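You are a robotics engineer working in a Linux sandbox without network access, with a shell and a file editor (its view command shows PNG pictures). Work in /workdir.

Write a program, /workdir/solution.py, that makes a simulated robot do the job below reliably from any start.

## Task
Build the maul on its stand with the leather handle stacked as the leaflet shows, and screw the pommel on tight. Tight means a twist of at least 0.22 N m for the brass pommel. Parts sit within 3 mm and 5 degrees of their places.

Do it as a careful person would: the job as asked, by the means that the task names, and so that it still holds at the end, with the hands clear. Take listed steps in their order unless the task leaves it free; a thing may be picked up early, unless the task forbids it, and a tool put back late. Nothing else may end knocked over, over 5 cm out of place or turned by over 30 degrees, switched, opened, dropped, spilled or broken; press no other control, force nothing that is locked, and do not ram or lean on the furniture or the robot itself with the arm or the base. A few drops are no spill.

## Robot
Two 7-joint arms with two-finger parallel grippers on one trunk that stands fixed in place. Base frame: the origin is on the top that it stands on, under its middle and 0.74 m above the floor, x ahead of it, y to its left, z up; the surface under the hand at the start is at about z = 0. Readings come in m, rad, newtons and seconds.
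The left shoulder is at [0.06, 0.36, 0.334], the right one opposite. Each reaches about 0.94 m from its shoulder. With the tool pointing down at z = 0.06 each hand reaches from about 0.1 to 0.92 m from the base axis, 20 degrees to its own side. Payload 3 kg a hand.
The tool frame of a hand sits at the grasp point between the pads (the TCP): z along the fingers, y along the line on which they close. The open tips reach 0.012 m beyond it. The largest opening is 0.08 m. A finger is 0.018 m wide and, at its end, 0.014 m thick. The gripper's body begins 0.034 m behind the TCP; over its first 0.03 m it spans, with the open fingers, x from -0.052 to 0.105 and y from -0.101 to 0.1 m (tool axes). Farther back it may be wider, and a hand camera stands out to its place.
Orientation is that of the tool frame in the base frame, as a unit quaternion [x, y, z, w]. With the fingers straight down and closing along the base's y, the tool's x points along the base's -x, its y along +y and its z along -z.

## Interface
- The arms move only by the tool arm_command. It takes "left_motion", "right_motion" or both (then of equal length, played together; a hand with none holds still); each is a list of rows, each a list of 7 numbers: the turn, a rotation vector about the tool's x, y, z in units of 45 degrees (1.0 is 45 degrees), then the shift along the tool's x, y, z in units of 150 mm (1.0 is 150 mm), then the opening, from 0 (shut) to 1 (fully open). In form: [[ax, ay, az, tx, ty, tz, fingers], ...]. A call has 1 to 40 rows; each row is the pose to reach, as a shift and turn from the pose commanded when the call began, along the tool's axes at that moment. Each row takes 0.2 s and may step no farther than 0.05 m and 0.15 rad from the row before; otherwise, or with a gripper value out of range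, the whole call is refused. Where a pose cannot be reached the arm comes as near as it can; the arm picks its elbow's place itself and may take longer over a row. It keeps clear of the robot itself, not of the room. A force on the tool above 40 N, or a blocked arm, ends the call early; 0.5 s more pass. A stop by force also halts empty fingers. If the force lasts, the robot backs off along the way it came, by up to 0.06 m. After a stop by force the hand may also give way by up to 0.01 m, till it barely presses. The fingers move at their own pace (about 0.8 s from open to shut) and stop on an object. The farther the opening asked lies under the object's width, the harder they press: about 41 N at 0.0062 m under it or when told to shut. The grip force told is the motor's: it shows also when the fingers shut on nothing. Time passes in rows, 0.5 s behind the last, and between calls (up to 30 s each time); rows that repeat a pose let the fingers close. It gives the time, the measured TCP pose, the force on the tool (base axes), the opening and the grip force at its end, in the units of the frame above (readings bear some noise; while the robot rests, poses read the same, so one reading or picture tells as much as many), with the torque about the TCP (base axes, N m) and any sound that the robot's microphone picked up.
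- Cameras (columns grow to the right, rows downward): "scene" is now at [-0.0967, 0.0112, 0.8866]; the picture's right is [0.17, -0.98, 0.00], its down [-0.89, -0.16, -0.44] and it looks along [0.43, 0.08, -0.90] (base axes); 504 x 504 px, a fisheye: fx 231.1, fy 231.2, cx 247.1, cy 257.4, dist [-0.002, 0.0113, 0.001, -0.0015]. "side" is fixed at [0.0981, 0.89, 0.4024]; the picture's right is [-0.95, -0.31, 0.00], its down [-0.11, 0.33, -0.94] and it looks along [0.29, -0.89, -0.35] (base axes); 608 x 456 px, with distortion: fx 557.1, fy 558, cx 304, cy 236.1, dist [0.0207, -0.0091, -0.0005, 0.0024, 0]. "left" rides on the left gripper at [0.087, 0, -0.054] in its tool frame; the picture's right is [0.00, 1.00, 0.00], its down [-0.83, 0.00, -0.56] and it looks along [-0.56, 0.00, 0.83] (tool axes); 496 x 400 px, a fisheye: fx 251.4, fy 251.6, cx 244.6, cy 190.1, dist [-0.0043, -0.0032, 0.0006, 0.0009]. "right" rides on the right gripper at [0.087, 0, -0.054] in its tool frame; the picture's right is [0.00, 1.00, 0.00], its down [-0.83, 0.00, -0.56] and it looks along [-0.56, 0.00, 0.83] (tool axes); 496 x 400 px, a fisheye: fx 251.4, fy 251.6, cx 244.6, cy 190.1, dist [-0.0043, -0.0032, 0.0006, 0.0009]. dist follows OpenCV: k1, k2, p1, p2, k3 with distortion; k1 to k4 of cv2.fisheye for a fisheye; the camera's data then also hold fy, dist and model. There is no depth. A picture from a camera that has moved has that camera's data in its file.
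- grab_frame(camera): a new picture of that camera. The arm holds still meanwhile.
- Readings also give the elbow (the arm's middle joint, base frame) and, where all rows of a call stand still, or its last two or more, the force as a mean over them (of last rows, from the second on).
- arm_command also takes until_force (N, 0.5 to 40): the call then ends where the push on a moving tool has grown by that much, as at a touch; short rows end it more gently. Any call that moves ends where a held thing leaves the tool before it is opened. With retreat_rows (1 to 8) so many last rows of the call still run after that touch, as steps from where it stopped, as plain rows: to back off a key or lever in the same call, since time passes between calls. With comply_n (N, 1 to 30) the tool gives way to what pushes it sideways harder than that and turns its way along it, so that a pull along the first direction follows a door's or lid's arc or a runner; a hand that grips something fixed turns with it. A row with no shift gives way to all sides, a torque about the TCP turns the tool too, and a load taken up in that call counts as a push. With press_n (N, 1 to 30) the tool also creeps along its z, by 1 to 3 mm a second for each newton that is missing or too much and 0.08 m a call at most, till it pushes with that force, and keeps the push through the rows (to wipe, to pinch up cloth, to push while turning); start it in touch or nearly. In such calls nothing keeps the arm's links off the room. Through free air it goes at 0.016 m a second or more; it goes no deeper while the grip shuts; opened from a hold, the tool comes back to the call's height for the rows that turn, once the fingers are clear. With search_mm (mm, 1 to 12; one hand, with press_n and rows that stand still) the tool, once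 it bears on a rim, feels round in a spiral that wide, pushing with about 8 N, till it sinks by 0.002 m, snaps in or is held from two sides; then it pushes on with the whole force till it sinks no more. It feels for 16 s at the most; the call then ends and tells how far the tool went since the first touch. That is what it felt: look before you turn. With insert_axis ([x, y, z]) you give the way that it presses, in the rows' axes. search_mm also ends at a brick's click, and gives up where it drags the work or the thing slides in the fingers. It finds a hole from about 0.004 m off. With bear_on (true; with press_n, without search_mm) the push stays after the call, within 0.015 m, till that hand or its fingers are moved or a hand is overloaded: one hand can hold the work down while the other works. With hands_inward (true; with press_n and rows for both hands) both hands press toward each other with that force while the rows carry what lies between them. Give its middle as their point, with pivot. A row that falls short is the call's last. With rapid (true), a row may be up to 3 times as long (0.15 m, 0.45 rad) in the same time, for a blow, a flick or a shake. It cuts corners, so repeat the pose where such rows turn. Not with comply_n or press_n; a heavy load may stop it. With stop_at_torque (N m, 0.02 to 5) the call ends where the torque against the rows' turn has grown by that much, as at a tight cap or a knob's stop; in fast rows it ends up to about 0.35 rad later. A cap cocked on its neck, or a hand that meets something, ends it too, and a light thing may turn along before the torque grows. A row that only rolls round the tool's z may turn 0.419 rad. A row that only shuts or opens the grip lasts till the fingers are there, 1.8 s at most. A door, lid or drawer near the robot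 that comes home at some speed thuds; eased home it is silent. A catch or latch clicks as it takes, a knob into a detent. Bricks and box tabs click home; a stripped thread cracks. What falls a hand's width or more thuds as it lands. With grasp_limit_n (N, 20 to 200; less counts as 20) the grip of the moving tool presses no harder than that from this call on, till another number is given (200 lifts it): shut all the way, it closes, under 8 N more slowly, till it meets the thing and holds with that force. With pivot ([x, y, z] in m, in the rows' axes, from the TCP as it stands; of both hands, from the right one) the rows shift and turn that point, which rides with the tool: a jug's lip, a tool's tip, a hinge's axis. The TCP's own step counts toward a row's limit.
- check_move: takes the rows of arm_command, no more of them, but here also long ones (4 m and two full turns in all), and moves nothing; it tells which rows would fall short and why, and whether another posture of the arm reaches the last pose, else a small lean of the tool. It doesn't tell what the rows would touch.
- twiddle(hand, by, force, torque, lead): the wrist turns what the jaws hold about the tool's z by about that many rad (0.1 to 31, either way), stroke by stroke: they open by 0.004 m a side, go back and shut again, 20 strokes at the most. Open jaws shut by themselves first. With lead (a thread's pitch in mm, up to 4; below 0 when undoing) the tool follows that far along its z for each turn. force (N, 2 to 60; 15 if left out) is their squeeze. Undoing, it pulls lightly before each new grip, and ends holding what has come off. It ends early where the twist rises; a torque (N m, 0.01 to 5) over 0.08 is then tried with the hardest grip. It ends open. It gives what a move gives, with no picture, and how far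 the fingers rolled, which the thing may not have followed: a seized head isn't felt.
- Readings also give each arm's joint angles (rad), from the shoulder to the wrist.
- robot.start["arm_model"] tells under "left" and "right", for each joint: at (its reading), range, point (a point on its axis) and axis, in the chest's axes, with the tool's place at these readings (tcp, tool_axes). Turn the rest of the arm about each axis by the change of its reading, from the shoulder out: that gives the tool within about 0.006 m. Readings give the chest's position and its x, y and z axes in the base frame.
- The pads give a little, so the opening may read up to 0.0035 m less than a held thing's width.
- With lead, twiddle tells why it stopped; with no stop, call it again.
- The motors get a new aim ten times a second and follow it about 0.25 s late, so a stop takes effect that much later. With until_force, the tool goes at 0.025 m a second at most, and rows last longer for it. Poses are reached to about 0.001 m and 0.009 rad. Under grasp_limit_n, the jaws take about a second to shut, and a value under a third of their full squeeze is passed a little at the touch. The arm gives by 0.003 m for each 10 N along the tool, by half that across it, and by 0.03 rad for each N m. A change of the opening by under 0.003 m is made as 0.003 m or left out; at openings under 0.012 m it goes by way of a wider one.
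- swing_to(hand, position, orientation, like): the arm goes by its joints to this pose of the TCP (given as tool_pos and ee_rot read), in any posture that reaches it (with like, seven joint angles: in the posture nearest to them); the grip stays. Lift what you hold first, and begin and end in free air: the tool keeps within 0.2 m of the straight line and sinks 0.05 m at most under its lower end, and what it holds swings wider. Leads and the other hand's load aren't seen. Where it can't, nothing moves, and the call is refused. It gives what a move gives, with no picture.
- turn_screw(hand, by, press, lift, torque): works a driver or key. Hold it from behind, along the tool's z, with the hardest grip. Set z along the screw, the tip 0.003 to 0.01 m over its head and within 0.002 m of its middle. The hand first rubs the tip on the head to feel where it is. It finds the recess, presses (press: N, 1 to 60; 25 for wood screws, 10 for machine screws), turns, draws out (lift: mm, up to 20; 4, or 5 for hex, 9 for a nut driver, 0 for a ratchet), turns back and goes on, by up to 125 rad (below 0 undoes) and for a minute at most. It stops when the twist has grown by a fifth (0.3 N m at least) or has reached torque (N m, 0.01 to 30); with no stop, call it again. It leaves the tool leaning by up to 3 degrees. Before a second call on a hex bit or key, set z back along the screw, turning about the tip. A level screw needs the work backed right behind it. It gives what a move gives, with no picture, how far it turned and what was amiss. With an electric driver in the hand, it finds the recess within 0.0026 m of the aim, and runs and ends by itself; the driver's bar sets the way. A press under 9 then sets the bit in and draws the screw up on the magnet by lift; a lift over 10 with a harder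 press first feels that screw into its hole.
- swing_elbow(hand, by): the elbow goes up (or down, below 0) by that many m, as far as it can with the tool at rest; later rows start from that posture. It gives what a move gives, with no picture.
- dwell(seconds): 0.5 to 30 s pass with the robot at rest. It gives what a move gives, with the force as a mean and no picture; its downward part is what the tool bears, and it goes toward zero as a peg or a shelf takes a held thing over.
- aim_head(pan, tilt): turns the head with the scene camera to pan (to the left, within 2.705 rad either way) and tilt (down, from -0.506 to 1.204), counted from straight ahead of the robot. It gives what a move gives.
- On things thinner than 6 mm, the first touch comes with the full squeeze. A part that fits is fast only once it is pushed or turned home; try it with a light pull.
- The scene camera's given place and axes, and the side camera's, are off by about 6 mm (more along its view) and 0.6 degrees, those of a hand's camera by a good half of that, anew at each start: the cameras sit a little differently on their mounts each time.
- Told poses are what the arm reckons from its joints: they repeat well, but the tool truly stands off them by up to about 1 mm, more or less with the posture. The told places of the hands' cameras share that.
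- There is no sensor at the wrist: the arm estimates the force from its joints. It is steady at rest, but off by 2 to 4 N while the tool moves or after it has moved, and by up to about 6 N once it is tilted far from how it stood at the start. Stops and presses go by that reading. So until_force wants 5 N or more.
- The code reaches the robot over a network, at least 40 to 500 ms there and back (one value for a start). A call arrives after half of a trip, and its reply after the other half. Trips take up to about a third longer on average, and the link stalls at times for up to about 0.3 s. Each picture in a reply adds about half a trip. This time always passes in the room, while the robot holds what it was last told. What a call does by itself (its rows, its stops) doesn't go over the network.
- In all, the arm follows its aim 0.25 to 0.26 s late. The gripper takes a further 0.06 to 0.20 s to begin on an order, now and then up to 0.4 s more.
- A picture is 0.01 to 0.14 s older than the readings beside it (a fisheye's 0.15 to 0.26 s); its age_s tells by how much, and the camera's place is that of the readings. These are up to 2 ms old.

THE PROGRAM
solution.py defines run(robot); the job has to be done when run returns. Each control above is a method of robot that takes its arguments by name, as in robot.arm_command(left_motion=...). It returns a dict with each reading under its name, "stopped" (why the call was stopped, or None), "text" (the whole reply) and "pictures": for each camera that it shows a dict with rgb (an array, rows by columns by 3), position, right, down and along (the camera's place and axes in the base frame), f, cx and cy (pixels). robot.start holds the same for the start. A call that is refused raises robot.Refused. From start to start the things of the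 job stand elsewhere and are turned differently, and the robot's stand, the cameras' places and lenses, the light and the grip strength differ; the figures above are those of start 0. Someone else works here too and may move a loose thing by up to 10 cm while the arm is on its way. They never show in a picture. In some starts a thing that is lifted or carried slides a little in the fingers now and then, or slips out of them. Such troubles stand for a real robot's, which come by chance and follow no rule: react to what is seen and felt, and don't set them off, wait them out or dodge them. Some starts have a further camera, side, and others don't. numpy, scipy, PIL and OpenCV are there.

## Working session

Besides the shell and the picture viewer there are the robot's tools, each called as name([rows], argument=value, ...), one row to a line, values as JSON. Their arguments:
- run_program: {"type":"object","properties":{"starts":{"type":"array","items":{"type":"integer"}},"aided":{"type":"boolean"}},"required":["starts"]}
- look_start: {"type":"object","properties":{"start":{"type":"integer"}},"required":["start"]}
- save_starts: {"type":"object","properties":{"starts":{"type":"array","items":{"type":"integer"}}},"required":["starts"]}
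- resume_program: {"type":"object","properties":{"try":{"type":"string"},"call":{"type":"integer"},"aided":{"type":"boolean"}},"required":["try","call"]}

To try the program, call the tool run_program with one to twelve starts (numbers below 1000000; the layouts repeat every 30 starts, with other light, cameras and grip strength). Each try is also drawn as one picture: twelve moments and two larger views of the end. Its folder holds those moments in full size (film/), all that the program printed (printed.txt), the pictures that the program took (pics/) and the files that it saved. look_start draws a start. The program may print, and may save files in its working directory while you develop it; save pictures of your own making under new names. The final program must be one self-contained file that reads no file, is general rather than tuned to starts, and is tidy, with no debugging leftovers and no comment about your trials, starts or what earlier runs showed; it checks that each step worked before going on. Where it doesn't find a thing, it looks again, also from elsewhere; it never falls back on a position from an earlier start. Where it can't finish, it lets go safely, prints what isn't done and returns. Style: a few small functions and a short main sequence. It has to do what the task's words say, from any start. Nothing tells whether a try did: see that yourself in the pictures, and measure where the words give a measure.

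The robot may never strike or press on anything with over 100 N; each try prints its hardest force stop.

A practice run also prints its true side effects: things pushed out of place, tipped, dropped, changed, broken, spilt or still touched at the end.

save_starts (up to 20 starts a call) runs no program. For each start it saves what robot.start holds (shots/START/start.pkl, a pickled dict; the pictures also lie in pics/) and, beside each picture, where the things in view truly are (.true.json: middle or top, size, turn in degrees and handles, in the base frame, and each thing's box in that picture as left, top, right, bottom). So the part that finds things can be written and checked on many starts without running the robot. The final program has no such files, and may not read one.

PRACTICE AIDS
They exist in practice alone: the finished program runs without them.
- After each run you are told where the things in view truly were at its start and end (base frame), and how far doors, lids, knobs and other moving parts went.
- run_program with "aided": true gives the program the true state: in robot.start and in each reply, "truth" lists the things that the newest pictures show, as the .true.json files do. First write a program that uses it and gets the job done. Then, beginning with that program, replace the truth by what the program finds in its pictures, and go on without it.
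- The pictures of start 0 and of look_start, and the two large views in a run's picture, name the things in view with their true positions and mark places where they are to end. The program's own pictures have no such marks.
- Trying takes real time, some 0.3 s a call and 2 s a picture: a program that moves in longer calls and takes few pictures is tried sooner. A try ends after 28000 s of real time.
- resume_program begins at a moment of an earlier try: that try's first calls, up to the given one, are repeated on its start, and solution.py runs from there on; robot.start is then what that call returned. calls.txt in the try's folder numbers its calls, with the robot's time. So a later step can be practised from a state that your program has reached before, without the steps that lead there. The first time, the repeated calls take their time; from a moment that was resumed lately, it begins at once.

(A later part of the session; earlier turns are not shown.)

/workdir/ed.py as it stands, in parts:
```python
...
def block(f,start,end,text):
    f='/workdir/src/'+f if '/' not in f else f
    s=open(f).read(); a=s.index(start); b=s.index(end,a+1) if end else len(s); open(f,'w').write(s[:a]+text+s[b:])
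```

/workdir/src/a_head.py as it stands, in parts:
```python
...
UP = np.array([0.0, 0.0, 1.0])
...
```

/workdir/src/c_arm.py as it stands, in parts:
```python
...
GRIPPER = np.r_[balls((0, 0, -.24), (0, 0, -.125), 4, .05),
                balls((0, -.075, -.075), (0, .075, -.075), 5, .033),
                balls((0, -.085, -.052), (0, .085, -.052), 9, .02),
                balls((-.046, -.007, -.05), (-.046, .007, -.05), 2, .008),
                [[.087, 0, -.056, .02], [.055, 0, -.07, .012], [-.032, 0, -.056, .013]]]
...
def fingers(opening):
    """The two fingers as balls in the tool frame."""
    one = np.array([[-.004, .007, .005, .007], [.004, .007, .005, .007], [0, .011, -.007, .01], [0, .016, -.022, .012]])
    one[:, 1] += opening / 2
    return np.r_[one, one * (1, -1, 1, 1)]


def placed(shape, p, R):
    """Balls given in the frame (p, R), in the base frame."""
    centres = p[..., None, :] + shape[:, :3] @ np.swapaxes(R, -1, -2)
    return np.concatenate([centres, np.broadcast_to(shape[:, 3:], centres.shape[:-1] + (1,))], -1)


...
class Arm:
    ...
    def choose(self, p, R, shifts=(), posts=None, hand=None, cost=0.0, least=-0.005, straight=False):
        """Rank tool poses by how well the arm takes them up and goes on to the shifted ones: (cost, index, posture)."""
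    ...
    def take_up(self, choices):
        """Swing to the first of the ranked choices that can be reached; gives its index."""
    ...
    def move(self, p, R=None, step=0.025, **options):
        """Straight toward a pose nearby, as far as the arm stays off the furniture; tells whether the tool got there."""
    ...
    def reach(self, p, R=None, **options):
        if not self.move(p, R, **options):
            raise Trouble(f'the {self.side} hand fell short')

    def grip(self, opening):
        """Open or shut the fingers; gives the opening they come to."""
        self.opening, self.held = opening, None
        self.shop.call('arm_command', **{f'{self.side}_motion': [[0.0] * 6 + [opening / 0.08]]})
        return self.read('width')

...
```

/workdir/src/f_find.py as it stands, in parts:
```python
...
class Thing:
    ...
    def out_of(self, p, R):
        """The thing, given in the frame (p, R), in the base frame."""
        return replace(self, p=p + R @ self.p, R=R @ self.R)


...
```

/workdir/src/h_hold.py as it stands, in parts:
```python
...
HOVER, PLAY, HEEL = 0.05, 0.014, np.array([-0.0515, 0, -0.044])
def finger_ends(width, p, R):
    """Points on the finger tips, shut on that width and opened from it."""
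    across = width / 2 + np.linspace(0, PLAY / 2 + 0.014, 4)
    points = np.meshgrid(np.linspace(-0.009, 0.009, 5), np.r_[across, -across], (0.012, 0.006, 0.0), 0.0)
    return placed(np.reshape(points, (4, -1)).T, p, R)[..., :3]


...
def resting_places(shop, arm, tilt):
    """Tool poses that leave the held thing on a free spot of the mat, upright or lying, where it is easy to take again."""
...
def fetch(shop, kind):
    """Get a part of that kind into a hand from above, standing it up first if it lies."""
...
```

```bash
cd /workdir && cat src/h_hold.py src/i_build.py src/z_main.py
```

```text
# ---------------------------------------------------------------- picking up and setting down

LEANS = np.radians([0, 15, 30, 40, 48, 55, 62, 70, 78, 86])
DEPTHS = {'rod': 0.018, 'head': 0.008, 'pommel': 0.002}
# Places along a lying rod; angles between it and the fingers, with the camera toward its tip (above 0) or its foot; rolls about it.
SIDE_GRIPS = {'shaft': ((0.07, 0.085, 0.1, 0.12), (80, 87, -66, -75), (0,)),
              'neck': ((0.035, 0.045, 0.055), (90, 98, 106, -90, -98, -106), (0, 13, -13)),
              'rim': ((0.0045,), (*range(90, 155, 8), *range(-90, -145, -8)), (0,))}
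HOVER, PLAY, HEEL = 0.05, 0.014, np.array([-0.0515, 0, -0.044])


def finger_ends(width, p, R):
    """Points on the finger tips, shut on that width and opened from it."""
    across = width / 2 + np.linspace(0, PLAY / 2 + 0.014, 4)
    points = np.meshgrid(np.linspace(-0.009, 0.009, 5), np.r_[across, -across], (0.012, 0.006, 0.0), 0.0)
    return placed(np.reshape(points, (4, -1)).T, p, R)[..., :3]


def top_grips(thing):
    """Tool poses that take a standing thing from above, and their costs."""
    yaws, leans = pairs(YAWS, LEANS)
    back = (0.012 * np.sin(leans) - 0.009 * np.cos(leans)).clip(0)[:, None] * circle(yaws) @ thing.R.T
    cost = (14 if thing.kind == 'pommel' else 1.5) * leans ** 2
    return thing.top - DEPTHS.get(thing.kind, -0.001) * thing.axis + back, thing.R @ tool(yaws, leans), cost


def side_grips(rod):
    """Tool poses that take the lying rod, and their costs; only one that is taken by the shaft can be stood up at once."""
    frame = turn(2, np.arctan2(rod.axis[1], rod.axis[0])) @ turn(1, rod.tilt)
    if rod.taken_by == 'faces':
        rolls, flips = pairs(np.radians([0, 15, -15, 30, -30]), (np.pi / 2, -np.pi / 2))
        R = frame @ turn(2, rolls) @ turn(1, np.pi / 2) @ turn(2, flips)
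        return rod.p + 0.0045 * rod.axis - 0.019 * R[..., 2], R, 5 + rolls ** 2
    along, leans, rolls = np.array(list(product(*SIDE_GRIPS[rod.taken_by]))).T
    cost = 15 * along + 0.04 * abs(rolls) + {'shaft': 4 * (leans < 0) * (along < 0.09), 'neck': 4, 'rim': 6}[rod.taken_by]
    R = frame @ turn(2, np.radians(rolls)) @ tool(np.pi * (leans > 0), np.radians(leans))
    return rod.p + along[:, None] * rod.axis, R, cost


def lies_low(shop, thing):
    """Whether a thin part lies flat on the bench, so that the finger tips have to touch that."""
    return not thing.lies and thing.tilt < 0.1 and thing.top[2] - shop.ground(thing.p) < 0.0065


def grips(shop, thing):
    """The grips on a thing, raised till the hand clears the bench: poses and costs."""
    p, R, cost = side_grips(thing) if thing.lies else top_grips(thing)
    way = UP if thing.lies else thing.axis
    gap, least = (0.0004, 0.0) if lies_low(shop, thing) else (0.002, 0.0035)
    ends = finger_ends(thing.width, p, R)
    lowest = np.concatenate([ends, (p + R @ HEEL)[:, None]], 1)
    lift = (shop.ground(lowest) + gap - lowest[..., 2]).max(-1).clip(0) / way[2]
    rim = thing.height if thing.kind == 'rod' else thing.shape[0][2]
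    hold = (0.011 if thing.lies else rim - ((ends - thing.p) @ way).min(-1)) - lift
    good = hold > least
    return (p + lift[:, None] * way)[good], R[good], (cost + 300 * (0.01 - hold).clip(0))[good]


def way_out(shop, thing, R):
    """Two shifts from the grip by which a thing is lifted; a rod that lies into the rack is drawn back, then taken away from the shoulder."""
    over = max(thing.top[1] - shop.room.left - 0.07, 0)
    back = -over * thing.axis - 0.03 * R[..., 2]
    return back, back + (0.06 * (over > 0), 0, 0.06)


def plan_pick(shop, arm, thing):
    """An arm's ranked postures for a first look at a thing, and the poses over each grip."""
    p, R, cost = grips(shop, thing)
    hover = p - HOVER * R[..., 2]
    aside = hover + 0.03 * UP + 0.055 * unit((arm.shoulder + (0.35, 0, 0) - thing.p) * (1, 1, 0))
    careful = thing.lies and shop.unrest < 2
    stops = [hover, p] + [p + shift for shift in way_out(shop, thing, R) if careful]
    return arm.choose(aside, R, stops - aside, shop.posts(thing), fingers(thing.width + PLAY), cost, -0.005), hover, R


def approach(shop, thing):
    """Bring the better placed hand over a thing; gives the arm and two pictures from different places."""
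    plans = []
    for rank, arm in enumerate(sorted(shop.arms, key=lambda arm: norm(arm.shoulder - thing.p))):
        for thing.taken_by in ROD_WIDTHS if thing.lies else ['shaft']:
            if min((plan[0] for plan in plans), default=np.inf) > (4.5 if thing.lies else 1.5):
                choices, hover, R = plan_pick(shop, arm, thing)
                plans.append((choices[0][0] + 1.5 * rank if choices else np.inf, arm, thing.taken_by, choices, hover, R))
    _, arm, thing.taken_by, choices, hover, R = min(plans, key=lambda plan: plan[0])
    k = arm.take_up(choices)
    views = [arm.look()]
    arm.opening = min(thing.width + 0.04, 0.08)
    arm.reach(hover[k], R[k])
    return arm, [arm.look()] + views


def recognise(shop, thing, views):
    """Bring a loose thing's pose up to date from close pictures, the newest first; tells whether they agree on it."""
    def agreement(guess):
        return min(support([view], guess.shape, guess.p, guess.R)[0] for view in views)
    if thing.lies:
        points, guess = [], best_shift(views, thing, 0.006, 0.001)
        guesses = [refine(views, guess, [.003, .003, .002, .03, .03, .03], reaches=(8, 6, 4, 3, 2))]
    else:
        others = np.array([other.p for other in [shop.maul, *shop.loose] if other is not thing])
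        points = [point for _, point in sightings(views[:1], shop.room, [thing.colour], thing.p[:2], 0.16)[thing.colour]]
        points = sorted((point for point in points if norm((others - point)[:, :2]).min() > 0.025), key=lambda point: norm(point - thing.p))[:1]
        guesses = [fit(shop, views, replace(thing, p=point)) for point in [thing.p if thing.kind == 'rod' else thing.top, *points]]
    seen = max(guesses, key=agreement)
    agreed = agreement(seen) > 0.3
    NOTE('seen', thing.kind, seen, views, thing, agreement(seen))
    if not agreed and not points:
        raise Trouble(f'the {thing.kind} is not where it was')
    seen = seen if agreed else fit(shop, views[:1], replace(thing, p=points[0]))
    thing.p, thing.R = seen.p, seen.R
    return agreed


def pick(shop, thing):
    """Take a loose thing and lift it; gives the arm that holds it."""
    for _ in range(4):
        arm, views = approach(shop, thing)
        if not recognise(shop, thing, views):
            continue
        p, R, cost = grips(shop, thing)
        spin = angle_between(R, arm.R)
        near = np.nonzero((spin < 0.3) & (norm(p - HOVER * R[..., 2] - arm.p) < 0.025))[0]
        ahead = 0.03 * R[near, :, 2]
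        choices = arm.choose(p[near] - ahead, R[near], [ahead], shop.posts(thing), fingers(thing.width + PLAY), (cost + 3 * spin)[near], -0.007, True)
        if choices:
            break
    else:
        raise Trouble(f'no grip on the {thing.kind}')
    p, R = p[near[choices[0][1]]], R[near[choices[0][1]]]
    arm.opening = thing.width + PLAY
    arm.reach(p - 0.03 * R[:, 2], R)
    arm.reach(p, R, step=0.005, until_force=8)
    if lies_low(shop, thing):
        arm.move(p - 0.002 * UP, step=0.001, until_force=5)
    width = arm.grip(0.0)
    if not -0.0055 < width - thing.width < 0.003:
        arm.grip(min(max(width, thing.width) + PLAY, 0.08))
        raise Trouble(f'the fingers did not get the {thing.kind}')
    arm.held = thing.within(arm.p, arm.R)
    arm.held.p[1] = 0
    shop.loose.remove(thing)
    for shift in way_out(shop, thing, R):
        arm.move(p + shift, step=0.015)
    return arm


def carrying(held, p, R):
    """The tool poses that give a held thing these poses."""
    R = R @ held.R.T
    return p - R @ held.p, R


def resting_places(shop, arm, tilt):
    """Tool poses that leave the held thing on a free spot of the mat, upright or lying, where it is easy to take again."""
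    spots = shop.room.grid(0.0)[::15, ::15]
    spots = spots[(shop.bare[shop.cells(spots)] > 0.04) & shop.room.holds(spots, 0.07)]
    spots, yaws = pairs(spots[::len(spots) // 50 + 1], YAWS[::2])
    R = turn(2, yaws) @ turn(1, tilt)
    p = spots + 0.022 * np.sin(tilt) * UP
    body = placed(Thing(arm.held.kind, np.zeros(3)).balls(), p, R)
    hand = placed(np.array([[-0.11 * np.sin(tilt), 0, 0.07 if tilt else 0.2, 0.1]]), p, R)
    spare = np.minimum.reduce([gap for part in (body, hand) for gap in (shop.room.gap(part), post_gap(part, np.r_[shop.posts(), TRUNK]))])
    shoulder = (arm.shoulder - spots) * (1, 1, 0)
    cost = 25 * (0.07 - spare).clip(0) + 15 * (0.35 - norm(shoulder)).clip(0) - (R[..., 2] * unit(shoulder)).sum(-1)
    cost += 150 * (0.035 - shop.bare[shop.cells(body)].min(-1)).clip(0)
    return *carrying(arm.held, p[spare > 0.015], R[spare > 0.015]), cost[spare > 0.015]


def set_down(shop, arm):
    """Leave what a hand holds on the mat: lying if it is held by the foot, else upright."""
    held = arm.held
    p, R, cost = resting_places(shop, arm, np.radians(95) * (held.taken_by != 'shaft'))
    p[:, 2] += (0.002 - finger_ends(held.width, p, R)[..., 2].min(-1)).clip(0)
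    away = 0.03 * UP - 0.05 * R[..., 2]
    k = arm.take_up(arm.choose(p + 0.06 * UP, R, [-0.06 * UP, away - 0.06 * UP], hand=fingers(held.width + PLAY), cost=cost))
    arm.reach(p[k] + 0.02 * UP, R[k])
    arm.move(p[k] - 0.008 * UP, step=0.002, until_force=6)
    shop.loose.append(held.out_of(p[k], R[k]))
    arm.grip(min(held.width + 0.03, 0.08))
    arm.move(arm.p + away[k], step=0.015)


def fetch(shop, kind):
    """Get a part of that kind into a hand from above, standing it up first if it lies."""
    for _ in range(4):
        things = [thing for thing in shop.loose if thing.kind == kind]
        if not things:
            raise Trouble(f'no {kind} in view')
        thing = best(things)
        arm = pick(shop, thing)
        if not thing.lies:
            return arm
        set_down(shop, arm)
    raise Trouble(f'the {kind} does not stand')


# ---------------------------------------------------------------- building

def in_hand(arm, view):
    """The held part as a picture shows it: where it was gripped, unless it has slid down or tipped between the pads."""
    held = arm.held.out_of(arm.p, arm.R)
    across = unit(np.cross(arm.R[:, 1], held.axis))
    axes = np.c_[across, np.cross(held.axis, across), held.axis]
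    pivot, give = min((arm.p - held.p) @ held.axis, held.height), min(0.0015 / held.height, 0.09)
    shifts = np.mgrid[-2.1:2.2:0.7, -2:2.1:0.5, -11:2.1:1].reshape(3, -1).T / 1000
    guesses = []
    for tip in range(-4, 5):
        p, R = moved(held.p, held.R, np.array([0, 0, 0, 0, give * tip, 0]), axes, pivot)
        doubts = abs(shifts) @ (8, 4, 3) + 0.01 * abs(tip)
        scores = support([view], held.shape, p, R, shifts @ axes.T) - doubts
        k = scores.argmax()
        guesses.append((replace(held, p=p + axes @ shifts[k], R=R, score=scores[k]), doubts[k]))
    guesses = sorted(guesses, key=lambda guess: -guess[0].score)[:3]
    fits = [(refine([view], guess, [.0005, .0005, .0005, .3 * give, .3 * give, .03], axes, pivot), doubt) for guess, doubt in guesses]
    seen = max(fits, key=lambda one: one[0].score - one[1])[0]
    if seen.kind != 'rod':
        seen.p = seen.p + axes @ (axes.T @ (held.top - seen.top) * (0.5, 1, 0))
    return seen


def measure(shop, arm):
    """From one picture, bring up to date how the part sits in the fingers and where the maul stands."""
    view = arm.look()
    held = in_hand(arm, view)
    view = view.behind(held.balls())
    maul = refine([view], best_shift([view], shop.maul, 0.006, 0.001), [.002, .002, 0, 0, 0, .02 * (not shop.built)])
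    NOTE('measure', arm, view, held, maul)
    NOTE('prior', arm.held.out_of(arm.p, arm.R))
    if min(held.score, maul.score) < 0.27:
        raise Trouble(f'the {held.kind} or the stand is not where it should be')
    arm.held, shop.maul = held.within(arm.p, arm.R), maul


def upright(shop, arm):
    """The turn of the held part that is nearest to its present one and fits the stand."""
    R = shop.maul.R @ turn(2, np.radians(np.arange(0, 360, 60 if arm.held.kind == 'rod' else 1)))
    return R[angle_between(R, arm.R @ arm.held.R).argmin()]


def present(shop, arm, mouth, depth):
    """Hold the part a little over and beyond the place where it goes on, so that the camera sees both."""
    held = arm.held
    turns = shop.maul.R @ turn(2, YAWS[::4] if held.kind == 'rod' else YAWS)
    p, R = carrying(held, shop.maul.p + (mouth + 0.015) * UP, turns)
    aside = -(held.radius + 0.028) * unit(R[..., 0] * (1, 1, 0))
    arm.take_up(arm.choose(p + aside, R, [-aside, -aside - (depth + 0.015) * UP], shop.posts(shop.maul), fingers(held.width + PLAY)))


def drop_height(shop, arm):
    """How low the held part's underside may go, for the fingers and the palm to stay clear."""
    p, R = carrying(arm.held, np.zeros(3), np.eye(3))
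    if arm.held.kind in ('rod', 'pommel'):
        return shop.level - 0.002 * (arm.held.kind == 'rod')
    return max(shop.level + 0.0015 - min(finger_ends(arm.held.width, p, R)[:, 2].min(), 0), TIP - 0.025 - p[2])


def put_on(shop, arm):
    """Lower the held part into the socket or onto the rod, feeling round if it meets the rim."""
    mouth, step, sunk = (TIP, 0.0025, 0.004) if shop.built else (RIM, 0.0012, 0.002)
    for _ in range(2):
        present(shop, arm, mouth, mouth - drop_height(shop, arm))
        measure(shop, arm)
        p, R = carrying(arm.held, shop.maul.p, upright(shop, arm))
        arm.reach(p + (mouth + 0.015) * UP, R)
        rim = mouth
        for shift in [0.0, *(step * circle(np.arange(6) * np.pi / 3)), 0.0]:
            arm.move(p + shift + (mouth + 0.006) * UP, R)
            arm.move(p + shift + drop_height(shop, arm) * UP, R, step=0.002, until_force=6)
            NOTE('lowered', arm.held.kind, (arm.p - p) * 1e3, arm.read('contact_force'))
            rim = max(rim, arm.p[2] - p[2])
            if arm.p[2] - p[2] < rim - sunk:
                return
        arm.reach(p + (mouth + 0.015) * UP, R)
    raise Trouble(f'the {arm.held.kind} does not go on')


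def sits_right(shop, view, kind):
    """Whether the rod stands down in the socket, or the top of the stack has this part's colour rather than the last one's."""
    if kind == 'rod':
        down, up = [best_shift([view], Thing(kind, shop.maul.p + z * UP, shop.maul.R), 0.002, 0.0005) for z in (SOCKET, RIM)]
        NOTE('seat', view, down, up)
        return down.score > max(up.score - 0.05, 0.27)
    part = Thing(kind, shop.maul.p + shop.level * UP)
    points = part.p + part.shape[0][2] * UP + 0.7 * part.radius * circle(np.arange(60))
    gaps = dict(zip(COLOURS, colour_gaps(view, np.median(view.colours(points[view.shows(points)]), 0))))
    NOTE('top', kind, view, gaps[part.colour], gaps[KINDS[shop.built[-1]][0]], min(gaps, key=gaps.get))
    return gaps[part.colour] < gaps[KINDS[shop.built[-1]][0]]


def build_on(shop, kind):
    """Fetch the next part and put it on the maul."""
    arm = fetch(shop, kind)
    put_on(shop, arm)
    arm.grip(min(arm.held.width + 0.02, 0.08))
    arm.reach(np.r_[arm.p[:2], TIP + 0.05])
    if not sits_right(shop, arm.look(), kind) and not sits_right(shop, arm.look_at(shop.maul.p + TIP * UP, 0.15), kind):
        raise Trouble(f'the {kind} is not on the stack')
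    shop.add(kind)


def grip_pommel(shop):
    """Put the better placed hand round the pommel from straight above, aiming by its camera."""
    R, p = tool(YAWS), shop.maul.p + (TIP + 0.06) * UP
    plans = [(arm.choose(np.tile(p, (len(R), 1)), R, [-0.06 * UP], shop.posts(shop.maul)), arm) for arm in shop.arms]
    choices, arm = min(plans, key=lambda plan: plan[0][0][0] if plan[0] else np.inf)
    R = R[arm.take_up(choices)]
    arm.grip(0.05)
    views = [arm.look()]
    arm.reach(p - 0.025 * UP, R)
    views.append(arm.look())
    guesses = [best_shift(views, Thing('pommel', shop.maul.p + (TIP - depth) * UP), 0.004, 0.0005) for depth in (0.003, 0.006, 0.009, 0.012)]
    pommel = refine(views, best(guesses), [.002, .002, .002, .03, .03, 0])
    NOTE('pommel', views, pommel)
    if pommel.score < 0.3:
        raise Trouble('the pommel is not on the rod')
    arm.reach(pommel.top - 0.002 * UP, R, step=0.004, until_force=8)
    return arm


def roll(arm, angle, **options):
    """Turn the hand about the rod till its last joint stands at that angle; shut fingers follow the thread down.

    Gives how far it turned, and whether the twist stopped it."""
    lead, before = PITCH / (2 * np.pi) * (arm.opening == 0), arm.q[6]
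    angle -= before * arm.sign[6]
    parts = np.linspace(0, angle, int(abs(angle) / 0.4) + 2)[1:]
    rows = [[0, 0, part / (np.pi / 4), 0, 0, part * lead / 0.15, arm.opening / 0.08] for part in parts]
    reply = arm.shop.call('arm_command', **{f'{arm.side}_motion': rows}, **options)
    return abs(arm.q[6] - before), 'torque' in (reply['stopped'] or '')


def tighten(shop):
    """Run the pommel down its thread, till it has stopped the hand three times running with more than the twist asked for."""
    arm, stops = grip_pommel(shop), 0
    for _ in range(16):
        roll(arm, -2.2)
        if not 0.03 < arm.grip(0.0) < 0.039:
            raise Trouble('the fingers did not get the pommel')
        turned, stopped = roll(arm, 2.2, stop_at_torque=float(np.clip(0.012 * arm.read('grasp_force'), 0.27, 0.42)))
        NOTE('stroke', turned, stopped, arm.read('grasp_force'), arm.p)
        arm.grip(0.046)
        shop.screwed, stops = shop.screwed + turned, (stops + 1) * stopped
        if stops == 3 and shop.screwed < 12:
            raise Trouble('the pommel binds on its thread')
        if stops == 3:
            return
    raise Trouble('the pommel does not come tight')


# ---------------------------------------------------------------- the job

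def let_go(shop):
    """Set down whatever a hand still holds, and take the hands away."""
    for arm in shop.arms:
        if arm.held:
            arm.move(arm.p + 0.04 * UP)
            set_down(shop, arm)
        elif arm.opening < 0.02:
            arm.grip(0.05)
    raise_hands(shop)


def persist(shop, step, *arguments):
    """Do a step; if it fails, clear the hands, look at the bench anew and try again."""
    for attempt in range(4):
        shop.unrest = attempt
        try:
            if attempt:
                let_go(shop)
                survey(shop, 0.02 * (attempt - 1))
            return step(shop, *arguments)
        except Trouble as trouble:
            print(f'{trouble}; trying again' if attempt < 3 else trouble)
    raise Trouble('giving up')


def run(robot):
    shop = None
    try:
        shop = Shop(robot)
        persist(shop, prepare)
        for kind in LEAFLET:
            persist(shop, build_on, kind)
        persist(shop, tighten)
        print('The maul is built and its pommel is tight.')
    except Trouble as trouble:
        left = LEAFLET[len(shop.built):] if shop else LEAFLET
        print(f'{trouble}. Not done:', ', '.join([*left, 'tightening the pommel']))
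    try:
        if shop:
            let_go(shop)
    except Trouble as trouble:
        print(trouble)
```

```bash
cd /workdir && cat ed.py build.py devtail.py dry.py && cat lg.sh
```

```text
def sub(f,a,b):
    f='/workdir/src/'+f if '/' not in f else f
    s=open(f).read(); assert s.count(a)==1,(f,s.count(a),a); open(f,'w').write(s.replace(a,b))
def block(f,start,end,text):
    f='/workdir/src/'+f if '/' not in f else f
    s=open(f).read(); a=s.index(start); b=s.index(end,a+1) if end else len(s); open(f,'w').write(s[:a]+text+s[b:])
import glob,sys,re
src=''.join(open(f).read() for f in sorted(glob.glob('/workdir/src/[a-z]_*.py')))
mode=sys.argv[1] if len(sys.argv)>1 else 'dev'
if mode=='final':
    src=''.join(l for l in src.splitlines(True) if not l.strip().startswith('NOTE('))
else:
    src+=open('/workdir/devtail.py').read()
    if len(sys.argv)>2: src+=open(sys.argv[2]).read()
open('/workdir/solution.py','w').write(src)
compile(src,'solution.py','exec'); print(mode,len(src.splitlines()),'lines')


# ======== dev only
import sys, os, pickle, time, traceback
sys.path.insert(0, '/workdir')
from rec import Rec
np.set_printoptions(precision=4, suppress=True, linewidth=200)
REC, SHOP = None, None
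_print = print


def print(*a):
    REC.note('PRINT', *a)
    _print(REC._k, *a)


def _truth(thing):
    word = {'rod': 'rod', 'head': 'head', 'stand': 'stand', 'bolster': 'bolster', 'washer': 'washer', 'pommel': 'pommel'}.get(thing.kind, thing.kind.split()[0])
    mid = thing.p + thing.axis * (thing.height / 2 if thing.kind != 'stand' else 0.0125)
    c = [np.array(t['centre']) - mid for t in REC.things if word in t['name']]
    return min(c, key=norm) * 1e3 if c else None


def _crop(v, th, label):
    pts, n = contour(v, th.shape, th.p, th.R); uv = v.project(th.p + pts @ th.R.T)
    if len(uv): c = (uv.min(0) + uv.max(0)) / 2; size = max(np.ptp(uv, axis=0).max() * 0.7, 20)
    else: c = v.project(th.p); size = 40
    k = 150 / size; M = np.array([[-k, 0, 150 + k * c[0]], [0, -k, 150 + k * c[1]]])
    im = cv2.warpAffine(v.picture['rgb'], M, (300, 300), flags=cv2.INTER_CUBIC)
    for u in uv: cv2.circle(im, tuple(((M @ [*u, 1]) * 16).astype(int).tolist()), 14, (255, 0, 255), -1, cv2.LINE_AA, 4)
    for i, l in enumerate(label.split('\n')): cv2.putText(im, l, (3, 13 + 14 * i), 0, 0.42, (255, 255, 0), 1)
    return im


def NOTE(tag, *a):
    try:
        views = [v for x in a for v in (x if isinstance(x, list) else [x]) if isinstance(v, View)]
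        things = [x for x in a if isinstance(x, Thing)]
        txt = []
        for x in a:
            if isinstance(x, Thing):
                e = _truth(x)
                txt.append('[%s p%s tilt%.1f sc%.2f%s]' % (x.kind, x.p, np.degrees(x.tilt), x.score, '' if e is None else ' err%s' % e.round(1)))
            elif isinstance(x, Arm): txt.append(x.side)
            elif isinstance(x, View) or isinstance(x, list) and x and isinstance(x[0], View): pass
            else: txt.append(str(np.round(x, 3) if isinstance(x, (np.ndarray, float, list)) else x))
        REC.note('   NOTE', REC._k, tag, *txt)
        os.makedirs('crops', exist_ok=True)
        for i, th in enumerate(things[:1] if tag == 'seen' else things):
            for j, v in enumerate(views):
                e = _truth(th)
                lab = '%d %s %s\nsc%.2f tilt%.0f\n%s' % (REC._k, tag, th.kind, th.score, np.degrees(th.tilt), '' if e is None else e.round(1))
                cv2.imwrite('crops/%03d_%s_%d%d.png' % (REC._k, tag, i, j), _crop(v, th, lab)[..., ::-1])
    except Exception:
        REC.note('NOTE failed', traceback.format_exc())


def _snapshot(shop):
    os.makedirs('state', exist_ok=True)
    d = lambda t: None if t is None else dict(t.__dict__)
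    pickle.dump(dict(room=shop.room.__dict__, maul=d(shop.maul), level=shop.level, built=shop.built, loose=[d(t) for t in shop.loose], surveyed=shop.surveyed,
                     heights=shop.heights, bare=shop.bare, arms=[(a.opening, d(a.held), a.mount) for a in shop.arms]), open('state/%03d.pkl' % REC._k, 'wb'))


_persist = persist


def persist(shop, step, *arguments):
    REC.note('STEP', REC._k, step.__name__, *arguments)
    _snapshot(shop)
    return _persist(shop, step, *arguments)


_run = run


def run(robot):
    global REC
    REC = Rec(robot, 1000, 1900)
    try:
        _run(REC)
    except Exception:
        print(traceback.format_exc())
    _print('calls', REC._k, 'real %.0f' % (time.time() - REC._t0), 'cpu %.0f' % time.process_time())
import dev
from data import *
M=pickle.load(open('mounts.pkl','rb'))
class Fake:
    class Refused(Exception): pass
    def __init__(s,st): s.start=st; s.swings=0; s.w=0.03
    def state(s,arm,q):
        p,R=arm.frames(q)[-1]; return {arm.side+'_joint angles':q,arm.side+'_tool_pos':p,arm.side+'_ee_rot':Rotation.from_matrix(R).as_quat(),'stopped':None}
    def swing_to(s,hand,like,**k): s.swings+=1; return s.state(getattr(s.shop,hand),np.array(like))
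    def arm_command(s,**k):
        side='left' if 'left_motion' in k else 'right'; arm=getattr(s.shop,side); r=np.array(k[side+'_motion'][-1])
        p=arm.p+arm.R@r[3:6]*0.15; R=arm.R@Rotation.from_rotvec(r[:3]*np.pi/4).as_matrix()
        q=arm.follow(arm.follow(arm.q,p,R)[-1],p,R)[-1]
        if arm.slack(q)<0.005: print('   !limit',sys._getframe(3).f_code.co_name,q.round(1))
        return {**s.state(arm,q),side+'_width':max(r[6]*0.08,s.w)}
LATEST={num(r)%30:os.path.basename(r) for r in sorted(glob.glob('/workdir/runs/019_*')+glob.glob('/workdir/runs/02[3-6]_*'))}
LATEST[26]='011_start26'
RUNS=[LATEST[k] for k in sorted(LATEST)]
def setup(run):
    f=Fake(geo.start(num(run)%30)); S=f.shop=Shop(f); st=sorted(glob.glob(f'/workdir/runs/{run}/state/*.pkl'))
    mounts=dict(zip(('left','right'),[a[2] for a in pickle.load(open(st[1],'rb'))['arms']])) if st else {s:M[run,s] for s in('left','right')}
    V=[view(d,mounts[d['side']]) for d in recs(run)[:6]]
    S.room=trace_room(V); S.take_stock(V); return f,S
def cached(run):
    fn=f'/tmp/stock2_{run}.pkl'
    f=Fake(geo.start(num(run)%30)); S=f.shop=Shop(f)
    if not os.path.exists(fn):
        _,S0=setup(run); pickle.dump((S0.maul.__dict__,[t.__dict__ for t in S0.loose],S0.heights,S0.bare,S0.room.__dict__),open(fn,'wb'))
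    m,l,S.heights,S.bare,r=pickle.load(open(fn,'rb')); S.room=Room(**r); S.maul=Thing(**m); S.loose=[Thing(**t) for t in l]; S.surveyed=True
    return f,S
if __name__=='__main__':
  dev.NOTE=lambda t,*a:t=='guard' and print('   !guard',sys._getframe(2).f_code.co_name,a[0],a[1].round(3)[[0,-1]])
  dev.Arm.look=lambda s:None; dev.recognise=lambda shop,th,v:setattr(shop.robot,'w',th.width) or True; dev.measure=lambda *a:None; dev.sits_right=lambda *a:True
  for run in RUNS:
    if len(sys.argv)>1 and str(num(run)%30) not in sys.argv[1:]: continue
    t0=time.time(); f,S=cached(run); print(num(run)%30,end=' '); raise_hands(S); out=[]
    op=dev.pick
    def pk(shop,th):
        f.w=th.width; a=op(shop,th); l=np.degrees(np.arccos(np.clip(-a.held.R[2,2],-1,1))); (l>45 or th.kind=='rod' or a.shoulder[1]*th.p[1]<0) and out.append('%s%s%d'%(th.kind[:3]+(':'+th.taken_by if th.lies else ''),a.side[0].upper(),l)); return a
    dev.pick=pk
    for k in LEAFLET:
        try: build_on(S,k)
        except Trouble as e:
            import traceback; out.append('FAIL %s: %s %s'%(k,e,[x.name for x in traceback.extract_tb(e.__traceback__)][-2])); c=[t for t in S.loose if t.kind==k]; c and S.loose.remove(best(c)); S.add(k)
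            for a in S.arms: a.held=None
            raise_hands(S)
    dev.pick=op
    print(' '.join(out),'swings',f.swings,'%.0fs'%(time.time()-t0))
#!/bin/bash
# lg.sh run from to
awk -v a=$2 -v b=$3 '{ if ($1 ~ /^[0-9]+$/) k=$1; if (k>=a && k<=b) print }' runs/$1/log.txt | sed 's/<persist<persist//; s/<fetch<build_on//; s/<build_on//; s/real [0-9]* //; s/arm_command //; s/: the force on the tool changed.*got//' | cut -c1-${4:-260}
```

```bash
cd /workdir && cat > /tmp/e1.py <<'EOF'
from ed import *
block('h_hold.py','def set_down(','def fetch(','''def lower_and_release(shop, arm, depth):
    """Lower what a hand holds till it touches, by that depth at the most, and open the fingers."""
    room = (placed(GRIPPER, arm.p, arm.R) @ (0, 0, 1, -1)).min() - 0.002
    arm.move(arm.p - min(depth, room) * UP, step=0.002, until_force=6)
    shop.loose.append(arm.held.out_of(arm.p, arm.R))
    arm.grip(min(arm.held.width + 0.03, 0.08))


def set_down(shop, arm):
    """Leave what a hand holds on a free spot of the mat: upright, but lying if it is a rod that is not held by its shaft."""
    held = arm.held
    p, R, cost = resting_places(shop, arm, np.radians(95) * (held.taken_by != 'shaft'))
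    lowest = np.minimum(finger_ends(held.width, p, R)[..., 2].min(-1) - 0.002, (placed(GRIPPER, p, R) @ (0, 0, 1, -1)).min(-1) - 0.004)
    p[:, 2] -= lowest.clip(None, 0)
    away = 0.03 * UP - 0.05 * R[..., 2]
    k = arm.take_up(arm.choose(p + 0.06 * UP, R, [-0.06 * UP, away - 0.06 * UP], hand=fingers(held.width + PLAY), cost=cost))
    arm.reach(p[k] + 0.02 * UP, R[k])
    lower_and_release(shop, arm, 0.028)
    arm.move(arm.p + away[k], step=0.015)


''')
EOF
python /tmp/e1.py 2>&1 || (cp /tmp/e1.py ./e_tmp.py && python e_tmp.py; rm e_tmp.py); grep -n "lower_and_release" src/*.py; ./lg.sh 029_start76 0 60 200 | tail -40
```

```text
src/h_hold.py:171:def lower_and_release(shop, arm, depth):
src/h_hold.py:188:    lower_and_release(shop, arm, 0.028)
16 PIC right look<look_at<calibrate<prepare
17 t=33.1 swing_to right swing<take_up<look_at<calibrate<prepare [0.3949, 0.1204, 0.1153] w 0.08 F [-1.1, 1.0, -0.1] q [0.731, 0.668, 0.208, 1.649, 0.063, 1.299, 0.372]   
18 PIC right look<look_at<calibrate<prepare
19 t=35.7 swing_to right swing<take_up<look_at<calibrate<prepare [0.3513, 0.0839, 0.1348] w 0.08 F [-0.2, 1.9, -2.4] q [0.806, 0.271, 0.178, 2.295, -0.08, 0.579, 1.569]   
20 PIC right look<look_at<calibrate<prepare
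21 t=37.3 swing_to right swing<take_up<look_at<calibrate<prepare [0.3353, 0.0878, 0.1347] w 0.08 F [-1.7, 0.4, 0.0] q [0.724, 0.244, 0.284, 2.374, -0.405, 0.447, 1.087]   
22 PIC right look<look_at<calibrate<prepare
   NOTE 22 calib right [ -0.528   1.363  -0.436   0.      0.    -11.88    0.35    1.791  -7.458   3.009  -8.261  -1.275] [0.712 0.781 0.721 0.743]
23 t=39.9 swing_to right swing<take_up<look_at<calibrate<prepare [0.43, -0.3244, 0.4235] w 0.08 F [0.9, 1.2, -0.7] q [-0.164, -0.403, 0.208, 2.201, 0.086, 1.634, 0.007]   
24 t=42.3 swing_to left swing<take_up<look_at<calibrate<prepare [0.3403, 0.0777, 0.1344] w 0.08 F [-1.3, 1.8, 0.2] q [0.091, -0.051, 0.712, 2.738, 0.079, 0.44, -0.84]   
25 PIC left look<look_at<calibrate<prepare
26 t=44.7 swing_to left swing<take_up<look_at<calibrate<prepare [0.3994, 0.031, 0.0967] w 0.08 F [0.2, -1.6, -0.6] q [0.721, 0.583, 0.058, 1.873, -0.035, 1.44, 0.012]   
27 PIC left look<look_at<calibrate<prepare
28 t=47.2 swing_to left swing<take_up<look_at<calibrate<prepare [0.3508, 0.0957, 0.1338] w 0.08 F [-1.9, -0.3, 0.2] q [0.405, -0.049, 0.34, 2.749, 0.047, 0.442, 1.227]   
29 PIC left look<look_at<calibrate<prepare
30 t=49.2 swing_to left swing<take_up<look_at<calibrate<prepare [0.3514, 0.0869, 0.1342] w 0.08 F [-0.4, 0.6, -0.7] q [0.747, -0.031, 0.005, 2.73, -0.002, 0.443, 0.49]   
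31 PIC left look<look_at<calibrate<prepare
   NOTE 31 calib left [ 0.224  2.402  0.205  0.     0.    -6.78  -2.185  1.838  0.042  4.741  2.277  4.222] [0.71  0.771 0.736 0.743]
STEP 31 build_on rod
32 t=68.7 swing_to left swing<take_up<approach<pick [0.489, 0.3319, 0.1942] w 0.08 F [-2.1, -0.4, -1.1] q [0.613, -0.204, -0.583, 2.744, 0.693, 0.372, -0.162]   
33 t=71.4 swing_to left swing<take_up<approach<pick [0.3332, 0.5477, 0.0953] w 0.08 F [0.0, -0.7, -1.4] q [0.663, 0.382, -0.714, 2.7, 2.032, -0.239, -0.562] ('OFF', [0.69, 0.41, -0.76, 2.66, 2.19, -0.
34 PIC left look<approach<pick
35 t=72.9 left move<reach<approach<pick [0.3137, 0.5993, 0.0646] w 0.08 F [-0.5, -2.1, -1.7] q    
36 PIC left look<approach<pick
   NOTE 36 seen rod [rod p[0.3172 0.615  0.0253] tilt111.7 sc0.61 err[ 1.3  0.1 -2.1]] [rod p[0.3153 0.6174 0.0218] tilt111.5 sc0.75 err[ 2.8 -2.5  1.2]] 0.583
37 t=74.0 left move<reach<pick [0.3169, 0.6059, 0.0501] w 0.0621 F [-0.6, -1.2, -0.8] q    
38 t=76.0 left move<reach<pick [0.3172, 0.6193, 0.0241] w 0.0621 F [-1.7, -0.8, 0.5] q   {'until_force': 8} 
39 t=77.5 left grip<pick [0.3172, 0.6193, 0.0242] w 0.0502 F [-1.7, -0.8, 0.5] q    
40 t=79.7 left move<pick [0.3117, 0.5363, 0.078] w 0.0502 F [-1.4, -0.5, -3.3] q    
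41 t=81.7 left move<pick [0.3723, 0.5368, 0.1386] w 0.0502 F [-2.9, -0.3, -2.6] q    
PRINT the left arm cannot get there; trying again
42 t=83.5 left move<let_go [0.3713, 0.5365, 0.1781] w 0.0502 F [0.3, -1.2, -3.5] q    
PRINT the left arm cannot get there; trying again
43 t=85.6 left move<let_go [0.3711, 0.5369, 0.2174] w 0.0502 F [-0.6, -0.6, -2.7] q    
PRINT the left arm cannot get there; trying again
44 t=87.0 left move<let_go [0.3709, 0.5371, 0.2178] w 0.0502 F [-0.4, -0.6, -2.7] q    left hand out of reach, approached as far as the arm can: row 1 (row 1: joint 5, 6 at its end (1 is at the should
PRINT the left arm cannot get there
PRINT giving up. Not done: rod, head, bolster, black disc, turquoise spacer, tan disc, natural disc, red spacer, tan disc, red spacer, natural disc, tan disc, turquoise spacer, black disc, washer, pom
45 t=88.5 left move<let_go [0.3707, 0.5371, 0.2201] w 0.0502 F [-0.1, -0.6, -3.1] q    left hand out of reach, approached as far as the arm can: row 1 (row 1: joint 5, 6 at its end (1 is at the should
PRINT the left arm cannot get there
```

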